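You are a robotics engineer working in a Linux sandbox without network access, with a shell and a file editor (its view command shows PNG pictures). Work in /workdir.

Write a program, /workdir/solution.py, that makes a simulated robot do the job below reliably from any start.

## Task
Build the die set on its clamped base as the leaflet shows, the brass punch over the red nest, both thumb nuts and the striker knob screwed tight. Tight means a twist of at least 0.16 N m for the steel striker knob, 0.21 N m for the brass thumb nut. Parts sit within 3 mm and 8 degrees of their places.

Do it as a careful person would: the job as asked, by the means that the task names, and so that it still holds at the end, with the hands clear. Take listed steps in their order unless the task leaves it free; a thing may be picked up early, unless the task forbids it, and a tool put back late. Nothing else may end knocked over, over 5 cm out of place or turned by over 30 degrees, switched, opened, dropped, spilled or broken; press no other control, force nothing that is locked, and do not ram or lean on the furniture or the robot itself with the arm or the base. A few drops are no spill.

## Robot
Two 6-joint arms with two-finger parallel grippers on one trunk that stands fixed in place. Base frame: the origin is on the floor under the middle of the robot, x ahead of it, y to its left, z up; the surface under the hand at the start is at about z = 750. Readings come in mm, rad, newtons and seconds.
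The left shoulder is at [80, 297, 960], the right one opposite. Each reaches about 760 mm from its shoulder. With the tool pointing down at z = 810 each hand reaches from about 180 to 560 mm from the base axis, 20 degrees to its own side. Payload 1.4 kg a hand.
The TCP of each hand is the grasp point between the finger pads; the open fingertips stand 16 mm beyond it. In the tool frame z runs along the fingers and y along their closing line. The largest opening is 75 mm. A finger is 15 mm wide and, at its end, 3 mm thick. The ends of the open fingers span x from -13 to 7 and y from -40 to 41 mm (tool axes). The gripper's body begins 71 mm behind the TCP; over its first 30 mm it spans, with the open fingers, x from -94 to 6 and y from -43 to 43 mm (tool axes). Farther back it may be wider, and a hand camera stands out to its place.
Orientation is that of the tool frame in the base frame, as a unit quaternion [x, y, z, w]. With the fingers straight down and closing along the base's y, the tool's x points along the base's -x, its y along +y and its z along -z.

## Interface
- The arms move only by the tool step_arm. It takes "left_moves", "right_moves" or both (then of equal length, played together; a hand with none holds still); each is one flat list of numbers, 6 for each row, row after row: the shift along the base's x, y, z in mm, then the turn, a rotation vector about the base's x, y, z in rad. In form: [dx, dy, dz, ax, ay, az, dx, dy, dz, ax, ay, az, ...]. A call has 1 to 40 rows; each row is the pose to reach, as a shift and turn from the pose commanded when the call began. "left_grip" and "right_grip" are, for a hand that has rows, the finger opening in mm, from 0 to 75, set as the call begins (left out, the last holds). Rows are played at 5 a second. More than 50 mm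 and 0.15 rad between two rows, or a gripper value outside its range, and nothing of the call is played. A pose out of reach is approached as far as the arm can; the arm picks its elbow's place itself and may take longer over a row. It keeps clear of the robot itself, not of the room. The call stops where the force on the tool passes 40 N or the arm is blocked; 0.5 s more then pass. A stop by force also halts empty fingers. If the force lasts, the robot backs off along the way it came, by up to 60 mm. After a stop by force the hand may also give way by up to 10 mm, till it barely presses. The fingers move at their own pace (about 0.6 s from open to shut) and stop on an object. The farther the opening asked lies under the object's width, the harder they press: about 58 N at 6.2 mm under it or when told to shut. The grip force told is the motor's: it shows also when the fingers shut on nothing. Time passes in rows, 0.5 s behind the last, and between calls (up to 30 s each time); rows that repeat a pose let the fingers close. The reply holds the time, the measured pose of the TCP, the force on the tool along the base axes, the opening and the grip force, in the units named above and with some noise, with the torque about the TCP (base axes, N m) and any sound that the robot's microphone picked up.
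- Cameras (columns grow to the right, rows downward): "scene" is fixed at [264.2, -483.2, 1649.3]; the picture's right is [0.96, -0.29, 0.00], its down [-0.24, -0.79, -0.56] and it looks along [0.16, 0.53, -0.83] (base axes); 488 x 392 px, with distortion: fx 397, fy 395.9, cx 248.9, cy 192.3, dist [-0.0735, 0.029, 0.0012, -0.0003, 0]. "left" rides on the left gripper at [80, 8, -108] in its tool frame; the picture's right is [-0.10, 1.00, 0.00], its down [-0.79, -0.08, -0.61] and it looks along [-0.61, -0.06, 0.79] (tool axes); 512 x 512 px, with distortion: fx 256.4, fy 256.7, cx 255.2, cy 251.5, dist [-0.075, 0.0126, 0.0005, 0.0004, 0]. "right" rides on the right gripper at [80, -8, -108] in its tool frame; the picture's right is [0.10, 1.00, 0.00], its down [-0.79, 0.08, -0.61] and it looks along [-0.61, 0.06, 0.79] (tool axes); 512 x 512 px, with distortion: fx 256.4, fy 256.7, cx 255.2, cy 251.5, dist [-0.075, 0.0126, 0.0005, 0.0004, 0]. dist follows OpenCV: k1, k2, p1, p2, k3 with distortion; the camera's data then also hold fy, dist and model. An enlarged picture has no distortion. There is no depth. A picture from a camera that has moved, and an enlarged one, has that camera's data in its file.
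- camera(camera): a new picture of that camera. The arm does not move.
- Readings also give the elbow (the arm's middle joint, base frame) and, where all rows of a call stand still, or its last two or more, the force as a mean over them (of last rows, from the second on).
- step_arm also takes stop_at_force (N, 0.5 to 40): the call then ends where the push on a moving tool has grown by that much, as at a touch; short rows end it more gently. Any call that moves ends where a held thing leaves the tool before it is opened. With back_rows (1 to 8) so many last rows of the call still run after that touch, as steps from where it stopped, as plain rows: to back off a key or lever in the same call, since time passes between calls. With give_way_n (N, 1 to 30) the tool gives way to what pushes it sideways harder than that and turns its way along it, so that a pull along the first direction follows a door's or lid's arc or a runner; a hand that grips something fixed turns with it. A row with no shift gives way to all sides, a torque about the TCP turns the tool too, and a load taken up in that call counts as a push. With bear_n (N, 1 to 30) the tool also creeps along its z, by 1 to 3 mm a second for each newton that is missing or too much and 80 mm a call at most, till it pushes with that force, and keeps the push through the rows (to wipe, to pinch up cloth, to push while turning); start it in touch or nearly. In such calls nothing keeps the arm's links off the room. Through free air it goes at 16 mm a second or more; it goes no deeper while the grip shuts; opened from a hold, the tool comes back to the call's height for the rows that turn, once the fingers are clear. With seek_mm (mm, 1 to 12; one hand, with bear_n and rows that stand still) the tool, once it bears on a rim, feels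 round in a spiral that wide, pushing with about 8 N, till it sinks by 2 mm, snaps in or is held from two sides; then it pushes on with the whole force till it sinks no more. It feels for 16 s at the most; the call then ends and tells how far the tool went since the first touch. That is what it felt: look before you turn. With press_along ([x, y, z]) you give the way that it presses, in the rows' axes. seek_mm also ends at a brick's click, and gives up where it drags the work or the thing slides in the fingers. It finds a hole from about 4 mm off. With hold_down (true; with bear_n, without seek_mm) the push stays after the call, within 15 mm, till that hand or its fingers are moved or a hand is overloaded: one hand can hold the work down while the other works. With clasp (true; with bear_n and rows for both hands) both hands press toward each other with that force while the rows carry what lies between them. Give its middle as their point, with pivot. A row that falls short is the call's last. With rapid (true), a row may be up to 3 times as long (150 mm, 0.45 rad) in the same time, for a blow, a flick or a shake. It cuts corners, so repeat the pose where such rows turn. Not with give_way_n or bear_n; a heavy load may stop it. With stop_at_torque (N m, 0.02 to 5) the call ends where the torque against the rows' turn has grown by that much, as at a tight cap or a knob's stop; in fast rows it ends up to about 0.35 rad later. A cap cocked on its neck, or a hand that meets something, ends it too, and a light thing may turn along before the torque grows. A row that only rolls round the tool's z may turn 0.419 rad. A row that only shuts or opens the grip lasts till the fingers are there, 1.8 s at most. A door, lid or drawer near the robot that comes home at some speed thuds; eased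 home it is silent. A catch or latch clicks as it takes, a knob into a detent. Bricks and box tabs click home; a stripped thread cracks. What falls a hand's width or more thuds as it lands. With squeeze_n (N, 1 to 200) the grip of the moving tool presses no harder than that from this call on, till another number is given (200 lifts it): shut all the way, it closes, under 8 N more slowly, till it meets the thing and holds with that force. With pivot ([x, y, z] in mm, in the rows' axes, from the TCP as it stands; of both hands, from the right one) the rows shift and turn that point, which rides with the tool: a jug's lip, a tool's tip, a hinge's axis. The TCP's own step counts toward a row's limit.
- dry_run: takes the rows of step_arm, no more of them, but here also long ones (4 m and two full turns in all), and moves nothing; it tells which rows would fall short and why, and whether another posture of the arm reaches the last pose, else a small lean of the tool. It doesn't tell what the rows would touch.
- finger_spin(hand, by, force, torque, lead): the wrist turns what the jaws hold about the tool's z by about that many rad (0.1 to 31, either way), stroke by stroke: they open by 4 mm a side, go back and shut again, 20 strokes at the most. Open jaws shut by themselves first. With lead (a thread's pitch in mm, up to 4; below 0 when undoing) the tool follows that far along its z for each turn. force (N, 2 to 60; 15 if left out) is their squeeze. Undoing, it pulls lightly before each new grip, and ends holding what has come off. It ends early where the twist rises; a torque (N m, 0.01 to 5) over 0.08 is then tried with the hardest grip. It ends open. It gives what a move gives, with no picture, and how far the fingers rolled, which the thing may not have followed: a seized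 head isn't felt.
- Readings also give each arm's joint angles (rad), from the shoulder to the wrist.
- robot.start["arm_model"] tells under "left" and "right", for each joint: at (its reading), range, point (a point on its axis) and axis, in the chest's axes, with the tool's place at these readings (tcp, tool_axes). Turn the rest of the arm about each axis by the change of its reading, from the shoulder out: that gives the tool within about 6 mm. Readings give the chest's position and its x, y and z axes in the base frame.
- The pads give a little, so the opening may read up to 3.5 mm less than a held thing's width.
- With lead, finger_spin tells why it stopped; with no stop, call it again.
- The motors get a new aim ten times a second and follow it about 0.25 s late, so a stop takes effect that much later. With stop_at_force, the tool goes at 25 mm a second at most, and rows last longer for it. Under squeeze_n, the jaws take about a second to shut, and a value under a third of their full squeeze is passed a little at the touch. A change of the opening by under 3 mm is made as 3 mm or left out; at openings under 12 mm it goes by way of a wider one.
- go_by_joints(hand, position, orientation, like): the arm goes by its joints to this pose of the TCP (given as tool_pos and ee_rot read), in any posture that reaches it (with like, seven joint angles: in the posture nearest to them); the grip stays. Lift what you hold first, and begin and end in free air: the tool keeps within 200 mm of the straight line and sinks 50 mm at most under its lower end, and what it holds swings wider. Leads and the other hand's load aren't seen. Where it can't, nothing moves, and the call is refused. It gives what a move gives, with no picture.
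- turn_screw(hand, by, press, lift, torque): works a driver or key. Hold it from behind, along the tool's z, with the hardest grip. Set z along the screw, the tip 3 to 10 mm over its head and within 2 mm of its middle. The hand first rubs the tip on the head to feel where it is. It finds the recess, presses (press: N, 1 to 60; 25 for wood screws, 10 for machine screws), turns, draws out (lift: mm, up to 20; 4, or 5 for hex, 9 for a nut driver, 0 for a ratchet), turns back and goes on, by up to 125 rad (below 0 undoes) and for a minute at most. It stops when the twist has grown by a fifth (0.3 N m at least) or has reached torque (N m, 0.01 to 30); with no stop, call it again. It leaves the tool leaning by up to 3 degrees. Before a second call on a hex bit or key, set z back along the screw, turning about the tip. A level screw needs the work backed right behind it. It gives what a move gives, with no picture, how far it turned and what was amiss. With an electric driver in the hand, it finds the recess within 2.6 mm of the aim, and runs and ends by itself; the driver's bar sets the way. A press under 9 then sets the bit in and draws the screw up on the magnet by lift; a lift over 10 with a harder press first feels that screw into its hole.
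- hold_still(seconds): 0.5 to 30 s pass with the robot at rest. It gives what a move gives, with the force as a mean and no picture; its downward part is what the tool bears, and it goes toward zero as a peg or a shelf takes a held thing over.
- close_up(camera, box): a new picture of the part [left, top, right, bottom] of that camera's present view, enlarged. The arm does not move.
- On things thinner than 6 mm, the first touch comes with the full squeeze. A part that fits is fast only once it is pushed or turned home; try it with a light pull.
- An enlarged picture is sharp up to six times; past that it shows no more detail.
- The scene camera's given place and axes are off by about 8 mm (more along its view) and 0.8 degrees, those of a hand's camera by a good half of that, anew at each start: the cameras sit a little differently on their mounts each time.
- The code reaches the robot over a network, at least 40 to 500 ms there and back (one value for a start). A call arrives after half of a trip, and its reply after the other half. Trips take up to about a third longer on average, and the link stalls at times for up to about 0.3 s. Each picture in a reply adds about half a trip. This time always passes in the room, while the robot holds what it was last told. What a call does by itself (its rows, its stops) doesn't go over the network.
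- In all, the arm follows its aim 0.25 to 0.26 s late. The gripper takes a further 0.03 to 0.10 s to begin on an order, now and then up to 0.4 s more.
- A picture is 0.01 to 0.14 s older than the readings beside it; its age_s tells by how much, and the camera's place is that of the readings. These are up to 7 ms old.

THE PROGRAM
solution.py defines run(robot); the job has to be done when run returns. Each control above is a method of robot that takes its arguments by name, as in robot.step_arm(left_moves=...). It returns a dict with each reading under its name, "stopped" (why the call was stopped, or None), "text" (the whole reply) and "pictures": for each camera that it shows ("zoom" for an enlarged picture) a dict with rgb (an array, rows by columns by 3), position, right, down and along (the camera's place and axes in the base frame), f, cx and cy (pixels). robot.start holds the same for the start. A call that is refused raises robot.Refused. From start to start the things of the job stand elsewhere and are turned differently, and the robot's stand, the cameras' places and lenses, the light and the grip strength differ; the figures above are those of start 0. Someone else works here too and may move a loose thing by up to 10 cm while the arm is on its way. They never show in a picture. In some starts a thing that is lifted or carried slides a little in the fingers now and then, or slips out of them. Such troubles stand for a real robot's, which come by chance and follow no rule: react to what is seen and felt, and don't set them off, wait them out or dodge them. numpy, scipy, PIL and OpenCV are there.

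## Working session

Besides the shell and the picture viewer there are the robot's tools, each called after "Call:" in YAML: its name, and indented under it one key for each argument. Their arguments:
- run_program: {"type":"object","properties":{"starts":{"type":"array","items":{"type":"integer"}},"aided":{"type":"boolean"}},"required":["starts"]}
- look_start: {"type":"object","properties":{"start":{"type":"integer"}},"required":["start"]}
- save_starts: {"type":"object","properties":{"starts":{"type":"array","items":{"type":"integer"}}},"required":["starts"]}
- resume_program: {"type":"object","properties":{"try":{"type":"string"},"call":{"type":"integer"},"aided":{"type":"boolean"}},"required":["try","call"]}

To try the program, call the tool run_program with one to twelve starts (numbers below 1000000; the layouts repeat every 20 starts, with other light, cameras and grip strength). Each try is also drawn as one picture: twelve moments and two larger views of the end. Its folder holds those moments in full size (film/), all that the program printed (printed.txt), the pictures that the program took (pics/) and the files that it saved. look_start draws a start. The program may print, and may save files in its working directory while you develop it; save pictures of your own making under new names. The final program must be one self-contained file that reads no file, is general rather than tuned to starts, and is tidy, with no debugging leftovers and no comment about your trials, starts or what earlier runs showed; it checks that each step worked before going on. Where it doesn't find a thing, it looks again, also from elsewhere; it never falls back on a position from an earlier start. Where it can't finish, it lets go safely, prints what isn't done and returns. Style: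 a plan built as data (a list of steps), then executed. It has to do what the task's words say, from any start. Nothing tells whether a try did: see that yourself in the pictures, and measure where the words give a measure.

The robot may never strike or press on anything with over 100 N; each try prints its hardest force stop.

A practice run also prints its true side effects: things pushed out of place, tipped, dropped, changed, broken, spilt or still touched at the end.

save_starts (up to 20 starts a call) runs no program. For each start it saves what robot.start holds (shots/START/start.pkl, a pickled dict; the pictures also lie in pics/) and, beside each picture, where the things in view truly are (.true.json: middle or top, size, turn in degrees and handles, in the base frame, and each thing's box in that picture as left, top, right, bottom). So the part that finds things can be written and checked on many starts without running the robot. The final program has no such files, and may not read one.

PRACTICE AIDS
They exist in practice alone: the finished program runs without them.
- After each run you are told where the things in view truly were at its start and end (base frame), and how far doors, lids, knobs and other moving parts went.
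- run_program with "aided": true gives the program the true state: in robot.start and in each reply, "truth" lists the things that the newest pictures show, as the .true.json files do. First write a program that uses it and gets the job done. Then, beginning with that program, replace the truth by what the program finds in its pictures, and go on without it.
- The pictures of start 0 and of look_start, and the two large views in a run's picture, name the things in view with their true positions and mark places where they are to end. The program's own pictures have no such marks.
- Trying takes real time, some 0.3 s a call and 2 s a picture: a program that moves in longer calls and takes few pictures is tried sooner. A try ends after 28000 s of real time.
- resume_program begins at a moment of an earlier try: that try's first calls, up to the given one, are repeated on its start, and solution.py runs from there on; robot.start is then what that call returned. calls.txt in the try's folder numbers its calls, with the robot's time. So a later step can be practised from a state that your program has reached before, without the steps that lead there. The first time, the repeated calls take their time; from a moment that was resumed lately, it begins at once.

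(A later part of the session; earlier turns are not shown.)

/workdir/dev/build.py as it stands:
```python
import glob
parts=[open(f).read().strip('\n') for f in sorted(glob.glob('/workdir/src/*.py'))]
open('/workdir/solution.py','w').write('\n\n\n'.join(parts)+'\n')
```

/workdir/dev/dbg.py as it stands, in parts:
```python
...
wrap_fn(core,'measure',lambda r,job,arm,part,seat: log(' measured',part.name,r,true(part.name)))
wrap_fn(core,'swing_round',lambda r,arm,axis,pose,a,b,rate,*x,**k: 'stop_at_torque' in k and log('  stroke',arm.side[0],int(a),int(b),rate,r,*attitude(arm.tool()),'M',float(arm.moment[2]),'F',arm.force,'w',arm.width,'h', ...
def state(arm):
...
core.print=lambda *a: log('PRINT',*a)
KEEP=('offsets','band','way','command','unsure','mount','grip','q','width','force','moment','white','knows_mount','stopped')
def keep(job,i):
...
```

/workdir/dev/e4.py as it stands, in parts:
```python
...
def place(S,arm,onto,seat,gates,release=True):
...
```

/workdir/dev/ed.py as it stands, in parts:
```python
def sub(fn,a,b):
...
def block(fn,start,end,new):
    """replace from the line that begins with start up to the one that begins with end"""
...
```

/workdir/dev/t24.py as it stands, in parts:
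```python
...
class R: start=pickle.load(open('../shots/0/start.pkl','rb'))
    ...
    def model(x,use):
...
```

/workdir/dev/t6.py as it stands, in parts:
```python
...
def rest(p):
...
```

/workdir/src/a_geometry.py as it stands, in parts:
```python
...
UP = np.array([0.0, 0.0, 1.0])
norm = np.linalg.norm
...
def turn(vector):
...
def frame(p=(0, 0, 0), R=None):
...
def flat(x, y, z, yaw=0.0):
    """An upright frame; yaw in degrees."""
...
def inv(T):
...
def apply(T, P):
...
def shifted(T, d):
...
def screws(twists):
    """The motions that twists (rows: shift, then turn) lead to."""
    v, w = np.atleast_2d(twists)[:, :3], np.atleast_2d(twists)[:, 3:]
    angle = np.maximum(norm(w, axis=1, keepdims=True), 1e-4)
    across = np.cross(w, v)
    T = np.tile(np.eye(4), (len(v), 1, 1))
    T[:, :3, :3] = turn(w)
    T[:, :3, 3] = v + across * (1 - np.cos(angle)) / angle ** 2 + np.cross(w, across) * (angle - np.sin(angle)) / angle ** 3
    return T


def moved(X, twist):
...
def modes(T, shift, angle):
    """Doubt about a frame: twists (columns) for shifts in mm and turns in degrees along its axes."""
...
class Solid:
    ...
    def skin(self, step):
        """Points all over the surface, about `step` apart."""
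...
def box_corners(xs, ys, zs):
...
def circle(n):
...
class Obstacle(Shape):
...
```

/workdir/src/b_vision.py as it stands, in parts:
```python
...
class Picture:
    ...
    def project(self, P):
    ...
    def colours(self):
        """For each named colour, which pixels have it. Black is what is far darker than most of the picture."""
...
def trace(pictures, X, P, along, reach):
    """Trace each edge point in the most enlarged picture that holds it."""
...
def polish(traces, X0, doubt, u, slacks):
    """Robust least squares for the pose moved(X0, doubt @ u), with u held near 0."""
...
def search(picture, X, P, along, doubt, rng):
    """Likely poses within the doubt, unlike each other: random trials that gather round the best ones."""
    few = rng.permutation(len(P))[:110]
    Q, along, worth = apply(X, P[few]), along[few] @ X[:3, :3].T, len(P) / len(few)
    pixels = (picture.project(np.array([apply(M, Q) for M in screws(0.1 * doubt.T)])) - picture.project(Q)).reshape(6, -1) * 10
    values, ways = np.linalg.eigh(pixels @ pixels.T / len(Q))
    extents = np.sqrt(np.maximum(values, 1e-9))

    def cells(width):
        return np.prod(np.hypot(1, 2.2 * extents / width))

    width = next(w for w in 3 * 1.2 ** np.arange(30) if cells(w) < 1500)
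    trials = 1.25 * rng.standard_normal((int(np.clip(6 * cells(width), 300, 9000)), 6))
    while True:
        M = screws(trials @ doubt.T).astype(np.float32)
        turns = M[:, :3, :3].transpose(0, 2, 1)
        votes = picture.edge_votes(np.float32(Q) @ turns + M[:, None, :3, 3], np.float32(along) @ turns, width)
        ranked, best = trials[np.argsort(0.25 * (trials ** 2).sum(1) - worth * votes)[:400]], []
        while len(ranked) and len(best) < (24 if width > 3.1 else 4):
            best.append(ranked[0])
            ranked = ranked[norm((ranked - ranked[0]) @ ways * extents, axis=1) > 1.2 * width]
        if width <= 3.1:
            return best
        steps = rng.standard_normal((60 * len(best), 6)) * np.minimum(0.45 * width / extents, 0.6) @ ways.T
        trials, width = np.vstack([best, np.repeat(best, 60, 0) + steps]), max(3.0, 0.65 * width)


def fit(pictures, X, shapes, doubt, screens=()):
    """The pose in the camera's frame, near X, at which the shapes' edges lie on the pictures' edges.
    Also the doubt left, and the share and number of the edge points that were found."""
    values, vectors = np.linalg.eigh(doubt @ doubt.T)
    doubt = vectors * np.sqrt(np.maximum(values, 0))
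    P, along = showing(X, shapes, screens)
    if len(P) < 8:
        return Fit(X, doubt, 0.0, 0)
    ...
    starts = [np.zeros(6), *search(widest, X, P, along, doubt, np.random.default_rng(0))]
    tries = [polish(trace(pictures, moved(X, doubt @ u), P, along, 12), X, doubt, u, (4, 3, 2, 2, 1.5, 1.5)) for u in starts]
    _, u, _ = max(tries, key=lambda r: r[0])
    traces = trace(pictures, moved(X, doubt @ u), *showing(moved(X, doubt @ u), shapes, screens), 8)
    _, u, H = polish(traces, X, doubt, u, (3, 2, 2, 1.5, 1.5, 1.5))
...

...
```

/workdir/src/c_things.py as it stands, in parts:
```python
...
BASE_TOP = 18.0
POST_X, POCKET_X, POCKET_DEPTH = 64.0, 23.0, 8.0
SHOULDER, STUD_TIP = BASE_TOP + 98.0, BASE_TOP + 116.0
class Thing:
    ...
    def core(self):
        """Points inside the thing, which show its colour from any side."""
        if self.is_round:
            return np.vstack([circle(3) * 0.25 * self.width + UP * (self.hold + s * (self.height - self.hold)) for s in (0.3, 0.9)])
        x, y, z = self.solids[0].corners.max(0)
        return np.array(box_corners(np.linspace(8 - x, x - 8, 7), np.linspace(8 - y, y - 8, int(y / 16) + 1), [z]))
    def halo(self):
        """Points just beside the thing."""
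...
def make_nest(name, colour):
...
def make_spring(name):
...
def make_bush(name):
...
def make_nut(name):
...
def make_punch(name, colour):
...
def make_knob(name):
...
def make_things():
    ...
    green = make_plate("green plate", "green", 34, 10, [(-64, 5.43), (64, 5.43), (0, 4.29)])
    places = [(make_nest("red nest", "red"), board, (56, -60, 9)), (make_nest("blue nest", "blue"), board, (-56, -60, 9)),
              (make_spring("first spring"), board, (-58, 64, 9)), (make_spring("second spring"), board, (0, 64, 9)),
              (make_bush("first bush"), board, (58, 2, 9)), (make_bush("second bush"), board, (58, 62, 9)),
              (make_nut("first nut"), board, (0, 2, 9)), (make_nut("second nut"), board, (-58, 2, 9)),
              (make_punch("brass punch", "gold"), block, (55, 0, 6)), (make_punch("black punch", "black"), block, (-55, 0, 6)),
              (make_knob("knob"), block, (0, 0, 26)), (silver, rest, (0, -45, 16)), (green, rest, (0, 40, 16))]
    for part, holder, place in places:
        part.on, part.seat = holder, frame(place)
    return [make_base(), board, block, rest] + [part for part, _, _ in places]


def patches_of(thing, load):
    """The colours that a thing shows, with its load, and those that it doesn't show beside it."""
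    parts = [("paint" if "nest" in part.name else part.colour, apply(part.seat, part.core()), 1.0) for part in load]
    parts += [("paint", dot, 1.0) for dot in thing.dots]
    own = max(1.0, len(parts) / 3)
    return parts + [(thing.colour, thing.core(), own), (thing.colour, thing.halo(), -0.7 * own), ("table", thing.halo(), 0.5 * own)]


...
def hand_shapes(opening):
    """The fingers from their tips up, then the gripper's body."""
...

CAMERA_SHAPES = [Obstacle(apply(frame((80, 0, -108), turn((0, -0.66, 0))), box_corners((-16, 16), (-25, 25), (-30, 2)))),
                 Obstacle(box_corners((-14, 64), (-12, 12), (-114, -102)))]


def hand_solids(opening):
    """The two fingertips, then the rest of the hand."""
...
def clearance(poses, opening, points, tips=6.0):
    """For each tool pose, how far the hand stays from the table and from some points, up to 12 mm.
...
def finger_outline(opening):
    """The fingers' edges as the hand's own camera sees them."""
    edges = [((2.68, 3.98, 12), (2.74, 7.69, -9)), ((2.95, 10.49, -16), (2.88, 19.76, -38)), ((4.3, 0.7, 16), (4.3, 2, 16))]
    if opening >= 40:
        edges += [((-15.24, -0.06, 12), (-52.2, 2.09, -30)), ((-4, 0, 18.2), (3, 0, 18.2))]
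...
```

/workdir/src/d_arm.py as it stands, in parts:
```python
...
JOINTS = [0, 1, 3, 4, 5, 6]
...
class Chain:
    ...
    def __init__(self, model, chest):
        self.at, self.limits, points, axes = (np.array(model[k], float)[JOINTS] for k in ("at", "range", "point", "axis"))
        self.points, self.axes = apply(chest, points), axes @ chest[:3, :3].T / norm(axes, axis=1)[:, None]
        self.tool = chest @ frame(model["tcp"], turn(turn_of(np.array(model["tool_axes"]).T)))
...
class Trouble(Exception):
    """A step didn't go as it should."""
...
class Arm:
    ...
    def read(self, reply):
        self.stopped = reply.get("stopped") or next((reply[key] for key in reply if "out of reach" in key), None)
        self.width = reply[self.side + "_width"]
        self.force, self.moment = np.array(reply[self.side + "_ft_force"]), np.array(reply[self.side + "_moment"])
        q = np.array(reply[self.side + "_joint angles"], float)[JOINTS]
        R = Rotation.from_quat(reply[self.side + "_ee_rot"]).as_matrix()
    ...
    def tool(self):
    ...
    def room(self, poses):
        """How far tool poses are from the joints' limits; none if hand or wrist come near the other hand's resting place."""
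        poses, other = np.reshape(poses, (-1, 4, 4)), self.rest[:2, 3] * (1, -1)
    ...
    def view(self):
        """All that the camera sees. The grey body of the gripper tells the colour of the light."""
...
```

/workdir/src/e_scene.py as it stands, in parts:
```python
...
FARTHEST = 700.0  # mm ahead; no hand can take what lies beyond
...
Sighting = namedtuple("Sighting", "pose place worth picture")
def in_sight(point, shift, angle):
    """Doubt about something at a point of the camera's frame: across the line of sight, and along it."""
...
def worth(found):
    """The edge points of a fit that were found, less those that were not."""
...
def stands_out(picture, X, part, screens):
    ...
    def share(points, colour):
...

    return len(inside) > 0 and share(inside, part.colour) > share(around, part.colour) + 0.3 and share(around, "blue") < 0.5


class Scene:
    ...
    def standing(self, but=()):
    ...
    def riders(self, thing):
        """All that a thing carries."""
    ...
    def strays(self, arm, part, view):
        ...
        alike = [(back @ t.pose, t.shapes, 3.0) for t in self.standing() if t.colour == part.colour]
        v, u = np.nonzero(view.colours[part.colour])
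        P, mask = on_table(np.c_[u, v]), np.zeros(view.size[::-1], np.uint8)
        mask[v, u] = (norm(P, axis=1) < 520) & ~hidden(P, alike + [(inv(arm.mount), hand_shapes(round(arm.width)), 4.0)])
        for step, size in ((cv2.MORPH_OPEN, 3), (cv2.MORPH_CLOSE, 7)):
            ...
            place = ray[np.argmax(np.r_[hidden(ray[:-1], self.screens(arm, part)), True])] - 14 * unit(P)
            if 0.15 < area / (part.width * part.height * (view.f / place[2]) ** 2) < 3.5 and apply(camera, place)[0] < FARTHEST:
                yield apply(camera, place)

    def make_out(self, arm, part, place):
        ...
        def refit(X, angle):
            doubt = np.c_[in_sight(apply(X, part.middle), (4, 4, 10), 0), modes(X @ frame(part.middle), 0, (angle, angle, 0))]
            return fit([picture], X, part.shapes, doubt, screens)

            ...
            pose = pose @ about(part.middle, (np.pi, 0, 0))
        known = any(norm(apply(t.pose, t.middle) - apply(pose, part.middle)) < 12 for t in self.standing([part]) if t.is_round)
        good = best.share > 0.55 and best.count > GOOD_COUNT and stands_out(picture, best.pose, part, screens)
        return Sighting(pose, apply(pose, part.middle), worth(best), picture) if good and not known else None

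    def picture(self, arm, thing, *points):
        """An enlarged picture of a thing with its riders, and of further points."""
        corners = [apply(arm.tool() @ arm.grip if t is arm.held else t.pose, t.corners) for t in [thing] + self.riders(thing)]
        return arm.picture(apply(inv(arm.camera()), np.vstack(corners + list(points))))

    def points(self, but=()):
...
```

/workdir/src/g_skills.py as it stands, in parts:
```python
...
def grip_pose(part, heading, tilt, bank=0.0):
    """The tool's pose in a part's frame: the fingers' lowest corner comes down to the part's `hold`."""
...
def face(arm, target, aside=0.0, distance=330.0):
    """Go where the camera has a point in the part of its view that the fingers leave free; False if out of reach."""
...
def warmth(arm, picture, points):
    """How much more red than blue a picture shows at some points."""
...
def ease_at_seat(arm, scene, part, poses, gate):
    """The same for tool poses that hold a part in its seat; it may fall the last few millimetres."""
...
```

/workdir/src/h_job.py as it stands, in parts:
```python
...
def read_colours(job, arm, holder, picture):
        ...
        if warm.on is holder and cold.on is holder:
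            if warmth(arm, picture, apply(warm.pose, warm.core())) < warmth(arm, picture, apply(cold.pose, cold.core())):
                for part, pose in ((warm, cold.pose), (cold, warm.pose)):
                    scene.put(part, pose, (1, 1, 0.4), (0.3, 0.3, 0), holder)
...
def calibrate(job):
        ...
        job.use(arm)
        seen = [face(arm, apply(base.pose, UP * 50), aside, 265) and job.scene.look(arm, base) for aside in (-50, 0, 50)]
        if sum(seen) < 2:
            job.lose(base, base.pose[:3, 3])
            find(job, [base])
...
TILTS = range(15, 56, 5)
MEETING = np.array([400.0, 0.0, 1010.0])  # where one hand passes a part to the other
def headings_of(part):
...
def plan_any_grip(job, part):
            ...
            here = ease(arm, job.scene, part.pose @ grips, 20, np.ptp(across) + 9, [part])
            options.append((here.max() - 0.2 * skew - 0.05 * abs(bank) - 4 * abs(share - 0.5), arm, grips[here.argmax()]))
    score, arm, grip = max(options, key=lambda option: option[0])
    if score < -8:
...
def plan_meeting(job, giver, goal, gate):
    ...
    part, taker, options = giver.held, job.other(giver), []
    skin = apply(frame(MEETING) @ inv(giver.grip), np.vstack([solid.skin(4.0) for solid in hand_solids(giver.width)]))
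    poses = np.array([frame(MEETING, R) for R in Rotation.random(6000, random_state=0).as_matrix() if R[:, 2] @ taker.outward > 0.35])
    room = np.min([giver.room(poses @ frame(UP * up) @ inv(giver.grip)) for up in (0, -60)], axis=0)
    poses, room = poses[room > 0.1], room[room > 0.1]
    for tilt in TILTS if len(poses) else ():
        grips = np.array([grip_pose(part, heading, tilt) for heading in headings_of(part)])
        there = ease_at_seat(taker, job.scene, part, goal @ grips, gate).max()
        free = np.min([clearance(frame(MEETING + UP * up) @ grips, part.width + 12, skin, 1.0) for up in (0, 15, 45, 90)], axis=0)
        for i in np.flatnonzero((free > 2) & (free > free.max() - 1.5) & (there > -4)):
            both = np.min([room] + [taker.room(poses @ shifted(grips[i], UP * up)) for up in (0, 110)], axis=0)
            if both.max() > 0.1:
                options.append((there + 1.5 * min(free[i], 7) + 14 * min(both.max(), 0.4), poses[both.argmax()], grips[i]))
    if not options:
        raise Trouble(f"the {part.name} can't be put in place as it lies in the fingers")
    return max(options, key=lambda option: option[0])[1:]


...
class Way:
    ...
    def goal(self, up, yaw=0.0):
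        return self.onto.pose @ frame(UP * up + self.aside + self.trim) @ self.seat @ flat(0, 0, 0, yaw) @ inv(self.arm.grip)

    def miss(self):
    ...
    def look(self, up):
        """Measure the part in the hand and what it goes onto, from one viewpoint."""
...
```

```bash
cd /workdir && cp -r src tmp/src_before_tidy && python3 - <<'E'
import sys; sys.path.insert(0,'dev')
from ed import *
sub('src/a_geometry.py','''    T[:, :3, 3] = v + across * (1 - np.cos(angle)) / angle ** 2 + np.cross(w, across) * (angle - np.sin(angle)) / angle ** 3
''','''    T[:, :3, 3] = v + across * (1 - np.cos(angle)) / angle ** 2
    T[:, :3, 3] += np.cross(w, across) * (angle - np.sin(angle)) / angle ** 3
''')
sub('src/b_vision.py','''    pixels = (picture.project(np.array([apply(M, Q) for M in screws(0.1 * doubt.T)])) - picture.project(Q)).reshape(6, -1) * 10
''','''    nudged = np.array([apply(M, Q) for M in screws(0.1 * doubt.T)])
    pixels = (picture.project(nudged) - picture.project(Q)).reshape(6, -1) * 10
''')
sub('src/b_vision.py','''    tries = [polish(trace(pictures, moved(X, doubt @ u), P, along, 12), X, doubt, u, (4, 3, 2, 2, 1.5, 1.5)) for u in starts]
''','''    tries = [polish(trace(pictures, moved(X, doubt @ u), P, along, 12), X, doubt, u, (4, 3, 2, 2, 1.5, 1.5))
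             for u in starts]
''')
sub('src/c_things.py','POST_X, POCKET_X, POCKET_DEPTH = 64.0, 23.0, 8.0','POST_X, POCKET_X = 64.0, 23.0')
sub('src/c_things.py','''            return np.vstack([circle(3) * 0.25 * self.width + UP * (self.hold + s * (self.height - self.hold)) for s in (0.3, 0.9)])
''','''            heights = [self.hold + share * (self.height - self.hold) for share in (0.3, 0.9)]
            return np.vstack([circle(3) * 0.25 * self.width + UP * z for z in heights])
''')
block('src/c_things.py','    places = [(make_nest("red nest"','    for part, holder, place in places','''    places = [
        (make_nest("red nest", "red"), board, (56, -60, 9)),
        (make_nest("blue nest", "blue"), board, (-56, -60, 9)),
        (make_spring("first spring"), board, (-58, 64, 9)),
        (make_spring("second spring"), board, (0, 64, 9)),
        (make_bush("first bush"), board, (58, 2, 9)),
        (make_bush("second bush"), board, (58, 62, 9)),
        (make_nut("first nut"), board, (0, 2, 9)),
        (make_nut("second nut"), board, (-58, 2, 9)),
        (make_punch("brass punch", "gold"), block, (55, 0, 6)),
        (make_punch("black punch", "black"), block, (-55, 0, 6)),
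        (make_knob("knob"), block, (0, 0, 26)),
        (silver, rest, (0, -45, 16)),
        (green, rest, (0, 40, 16)),
    ]
''')
sub('src/c_things.py','''    return parts + [(thing.colour, thing.core(), own), (thing.colour, thing.halo(), -0.7 * own), ("table", thing.halo(), 0.5 * own)]
''','''    beside = [(thing.colour, thing.halo(), -0.7 * own), ("table", thing.halo(), 0.5 * own)]
    return parts + [(thing.colour, thing.core(), own)] + beside
''')
sub('src/c_things.py','''CAMERA_SHAPES = [Obstacle(apply(frame((80, 0, -108), turn((0, -0.66, 0))), box_corners((-16, 16), (-25, 25), (-30, 2)))),
                 Obstacle(box_corners((-14, 64), (-12, 12), (-114, -102)))]
''','''CAMERA_SHAPES = [
    Obstacle(apply(frame((80, 0, -108), turn((0, -0.66, 0))), box_corners((-16, 16), (-25, 25), (-30, 2)))),
    Obstacle(box_corners((-14, 64), (-12, 12), (-114, -102))),
]
''')
sub('src/c_things.py','''((2.95, 10.49, -16), (2.88, 19.76, -38)), ((4.3, 0.7, 16)''','''((2.95, 10.49, -16), (2.88, 19.76, -38)),
             ((4.3, 0.7, 16)''')
sub('src/d_arm.py','''        self.at, self.limits, points, axes = (np.array(model[k], float)[JOINTS] for k in ("at", "range", "point", "axis"))
''','''        self.at, self.limits, points, axes = (np.array(model[key], float)[JOINTS]
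                                              for key in ("at", "range", "point", "axis"))
''')
sub('src/d_arm.py',"""How far tool poses are from the joints' limits; none if hand or wrist come near the other hand's resting place.""","""How far tool poses are from the joints' limits; none if hand or wrist come near the other hand's rest.""")
sub('src/d_arm.py','''        self.width = reply[self.side + "_width"]
        self.force, self.moment = np.array(reply[self.side + "_ft_force"]), np.array(reply[self.side + "_moment"])
''','''        self.width, self.force = reply[self.side + "_width"], np.array(reply[self.side + "_ft_force"])
''')
sub('src/e_scene.py','''    return len(inside) > 0 and share(inside, part.colour) > share(around, part.colour) + 0.3 and share(around, "blue") < 0.5
''','''    if len(inside) == 0 or share(around, "blue") >= 0.5:
        return False
    return share(inside, part.colour) > share(around, part.colour) + 0.3
''')
sub('src/e_scene.py','''        v, u = np.nonzero(view.colours[part.colour])
''','''        hand = inv(arm.mount), hand_shapes(round(arm.width)), 4.0
        v, u = np.nonzero(view.colours[part.colour])
''')
sub('src/e_scene.py','''alike + [(inv(arm.mount), hand_shapes(round(arm.width)), 4.0)])''','alike + [hand])')
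sub('src/e_scene.py','''            if 0.15 < area / (part.width * part.height * (view.f / place[2]) ** 2) < 3.5 and apply(camera, place)[0] < FARTHEST:
''','''            expected = part.width * part.height * (view.f / place[2]) ** 2
            if 0.15 < area / expected < 3.5 and apply(camera, place)[0] < FARTHEST:
''')
sub('src/e_scene.py','''            doubt = np.c_[in_sight(apply(X, part.middle), (4, 4, 10), 0), modes(X @ frame(part.middle), 0, (angle, angle, 0))]
''','''            middle = X @ frame(part.middle)
            doubt = np.c_[in_sight(middle[:3, 3], (4, 4, 10), 0), modes(middle, 0, (angle, angle, 0))]
''')
sub('src/e_scene.py','''        known = any(norm(apply(t.pose, t.middle) - apply(pose, part.middle)) < 12 for t in self.standing([part]) if t.is_round)
''','''        middle = apply(pose, part.middle)
        known = any(norm(apply(t.pose, t.middle) - middle) < 12 for t in self.standing([part]) if t.is_round)
''')
sub('src/e_scene.py','Sighting(pose, apply(pose, part.middle), worth(best)','Sighting(pose, middle, worth(best)')
sub('src/e_scene.py','''        corners = [apply(arm.tool() @ arm.grip if t is arm.held else t.pose, t.corners) for t in [thing] + self.riders(thing)]
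''','''        corners = [apply(arm.tool() @ arm.grip if t is arm.held else t.pose, t.corners)
                   for t in [thing] + self.riders(thing)]
''')
sub('src/h_job.py','''            if warmth(arm, picture, apply(warm.pose, warm.core())) < warmth(arm, picture, apply(cold.pose, cold.core())):
''','''            first, second = (warmth(arm, picture, apply(part.pose, part.core())) for part in (warm, cold))
            if first < second:
''')
sub('src/h_job.py','''        seen = [face(arm, apply(base.pose, UP * 50), aside, 265) and job.scene.look(arm, base) for aside in (-50, 0, 50)]
''','''        seen = [face(arm, apply(base.pose, UP * 50), aside, 265) and job.scene.look(arm, base)
                for aside in (-50, 0, 50)]
''')
sub('src/h_job.py','''            options.append((here.max() - 0.2 * skew - 0.05 * abs(bank) - 4 * abs(share - 0.5), arm, grips[here.argmax()]))
''','''            score = here.max() - 0.2 * skew - 0.05 * abs(bank) - 4 * abs(share - 0.5)
            options.append((score, arm, grips[here.argmax()]))
''')
block('src/h_job.py','    skin = apply(frame(MEETING)','    if not options:\n        raise Trouble(f"the {part.name} can\'t be put','''    skin = apply(frame(MEETING) @ inv(giver.grip), np.vstack([solid.skin(4.0) for solid in hand_solids(giver.width)]))
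    turns = Rotation.random(6000, random_state=0).as_matrix()
    poses = np.array([frame(MEETING, R) for R in turns if R[:, 2] @ taker.outward > 0.35])
    room = np.min([giver.room(poses @ frame(UP * up) @ inv(giver.grip)) for up in (0, -60)], axis=0)
    poses, room = poses[room > 0.1], room[room > 0.1]
    for tilt in TILTS if len(poses) else ():
        grips = np.array([grip_pose(part, heading, tilt) for heading in headings_of(part)])
        there = ease_at_seat(taker, job.scene, part, goal @ grips, gate).max()
        free = np.min([clearance(frame(MEETING + UP * up) @ grips, part.width + 12, skin, 1.0)
                       for up in (0, 15, 45, 90)], axis=0)
        for i in np.flatnonzero((free > 2) & (free > free.max() - 1.5) & (there > -4)):
            both = np.min([room] + [taker.room(poses @ shifted(grips[i], UP * up)) for up in (0, 110)], axis=0)
            if both.max() > 0.1:
                score = there + 1.5 * min(free[i], 7) + 14 * min(both.max(), 0.4)
                options.append((score, poses[both.argmax()], grips[i]))
''')
sub('src/h_job.py','''        return self.onto.pose @ frame(UP * up + self.aside + self.trim) @ self.seat @ flat(0, 0, 0, yaw) @ inv(self.arm.grip)
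''','''        aim = frame(UP * up + self.aside + self.trim)
        return self.onto.pose @ aim @ self.seat @ flat(0, 0, 0, yaw) @ inv(self.arm.grip)
''')
sub('dev/dbg.py',"'M',float(arm.moment[2])","'M',REP[-1][2][arm.side+'_moment'][2]")
sub('dev/dbg.py',"'force','moment',","'force',")
E
awk 'length>120{print FILENAME":"FNR": "$0}' src/*.py; diff -r tmp/src_before_tidy src | grep -c '^[<>]'; sed -n '/^def make_things/,/^def patches_of/p' src/c_things.py; sed -n '/^def plan_meeting/,/^def hand_over/p' src/h_job.py; cd dev; python3 mock.py 3 15
```

```text
97
def make_things():
    """The base, and the three holders with the parts that their pegs, holes and rails are made for."""
    board, block, rest = make_board(), Thing("punch block", "wood", [Block((-80, 80), (-22, 22), (0, 34))]), make_rest()
    silver = make_plate("silver plate", "grey", 40, 12, [(-64, 9.33), (64, 9.33), (-23, 6.34), (23, 6.34)])
    green = make_plate("green plate", "green", 34, 10, [(-64, 5.43), (64, 5.43), (0, 4.29)])
    places = [
        (make_nest("red nest", "red"), board, (56, -60, 9)),
        (make_nest("blue nest", "blue"), board, (-56, -60, 9)),
        (make_spring("first spring"), board, (-58, 64, 9)),
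        (make_spring("second spring"), board, (0, 64, 9)),
        (make_bush("first bush"), board, (58, 2, 9)),
        (make_bush("second bush"), board, (58, 62, 9)),
        (make_nut("first nut"), board, (0, 2, 9)),
        (make_nut("second nut"), board, (-58, 2, 9)),
        (make_punch("brass punch", "gold"), block, (55, 0, 6)),
        (make_punch("black punch", "black"), block, (-55, 0, 6)),
        (make_knob("knob"), block, (0, 0, 26)),
        (silver, rest, (0, -45, 16)),
        (green, rest, (0, 40, 16)),
    ]
    for part, holder, place in places:
        part.on, part.seat = holder, frame(place)
    return [make_base(), board, block, rest] + [part for part, _, _ in places]


def patches_of(thing, load):
def plan_meeting(job, giver, goal, gate):
    """A pose for a held part at which the other hand can take it the right way round, and that grip."""
    part, taker, options = giver.held, job.other(giver), []
    skin = apply(frame(MEETING) @ inv(giver.grip), np.vstack([solid.skin(4.0) for solid in hand_solids(giver.width)]))
    turns = Rotation.random(6000, random_state=0).as_matrix()
    poses = np.array([frame(MEETING, R) for R in turns if R[:, 2] @ taker.outward > 0.35])
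    room = np.min([giver.room(poses @ frame(UP * up) @ inv(giver.grip)) for up in (0, -60)], axis=0)
    poses, room = poses[room > 0.1], room[room > 0.1]
    for tilt in TILTS if len(poses) else ():
        grips = np.array([grip_pose(part, heading, tilt) for heading in headings_of(part)])
        there = ease_at_seat(taker, job.scene, part, goal @ grips, gate).max()
        free = np.min([clearance(frame(MEETING + UP * up) @ grips, part.width + 12, skin, 1.0)
                       for up in (0, 15, 45, 90)], axis=0)
        for i in np.flatnonzero((free > 2) & (free > free.max() - 1.5) & (there > -4)):
            both = np.min([room] + [taker.room(poses @ shifted(grips[i], UP * up)) for up in (0, 110)], axis=0)
            if both.max() > 0.1:
                score = there + 1.5 * min(free[i], 7) + 14 * min(both.max(), 0.4)
                options.append((score, poses[both.argmax()], grips[i]))
    if not options:
        raise Trouble(f"the {part.name} can't be put in place as it lies in the fingers")
    return max(options, key=lambda option: option[0])[1:]


def hand_over(job, giver, goal, gate):
3 883 384 ['The die set is built.\n'] ('49 39 20 34 19 29 29 44 39 29 19 29 49', {})
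15 881 384 ['The die set is built.\n'] ('49 39 29 45 24 39 19 34 39 19 24 45 35', {})
```

```bash
cd /workdir && python3 dev/build.py && python3 -c "import solution" && cp solution.py dev/safe2.py
```

```text
(no output)
```

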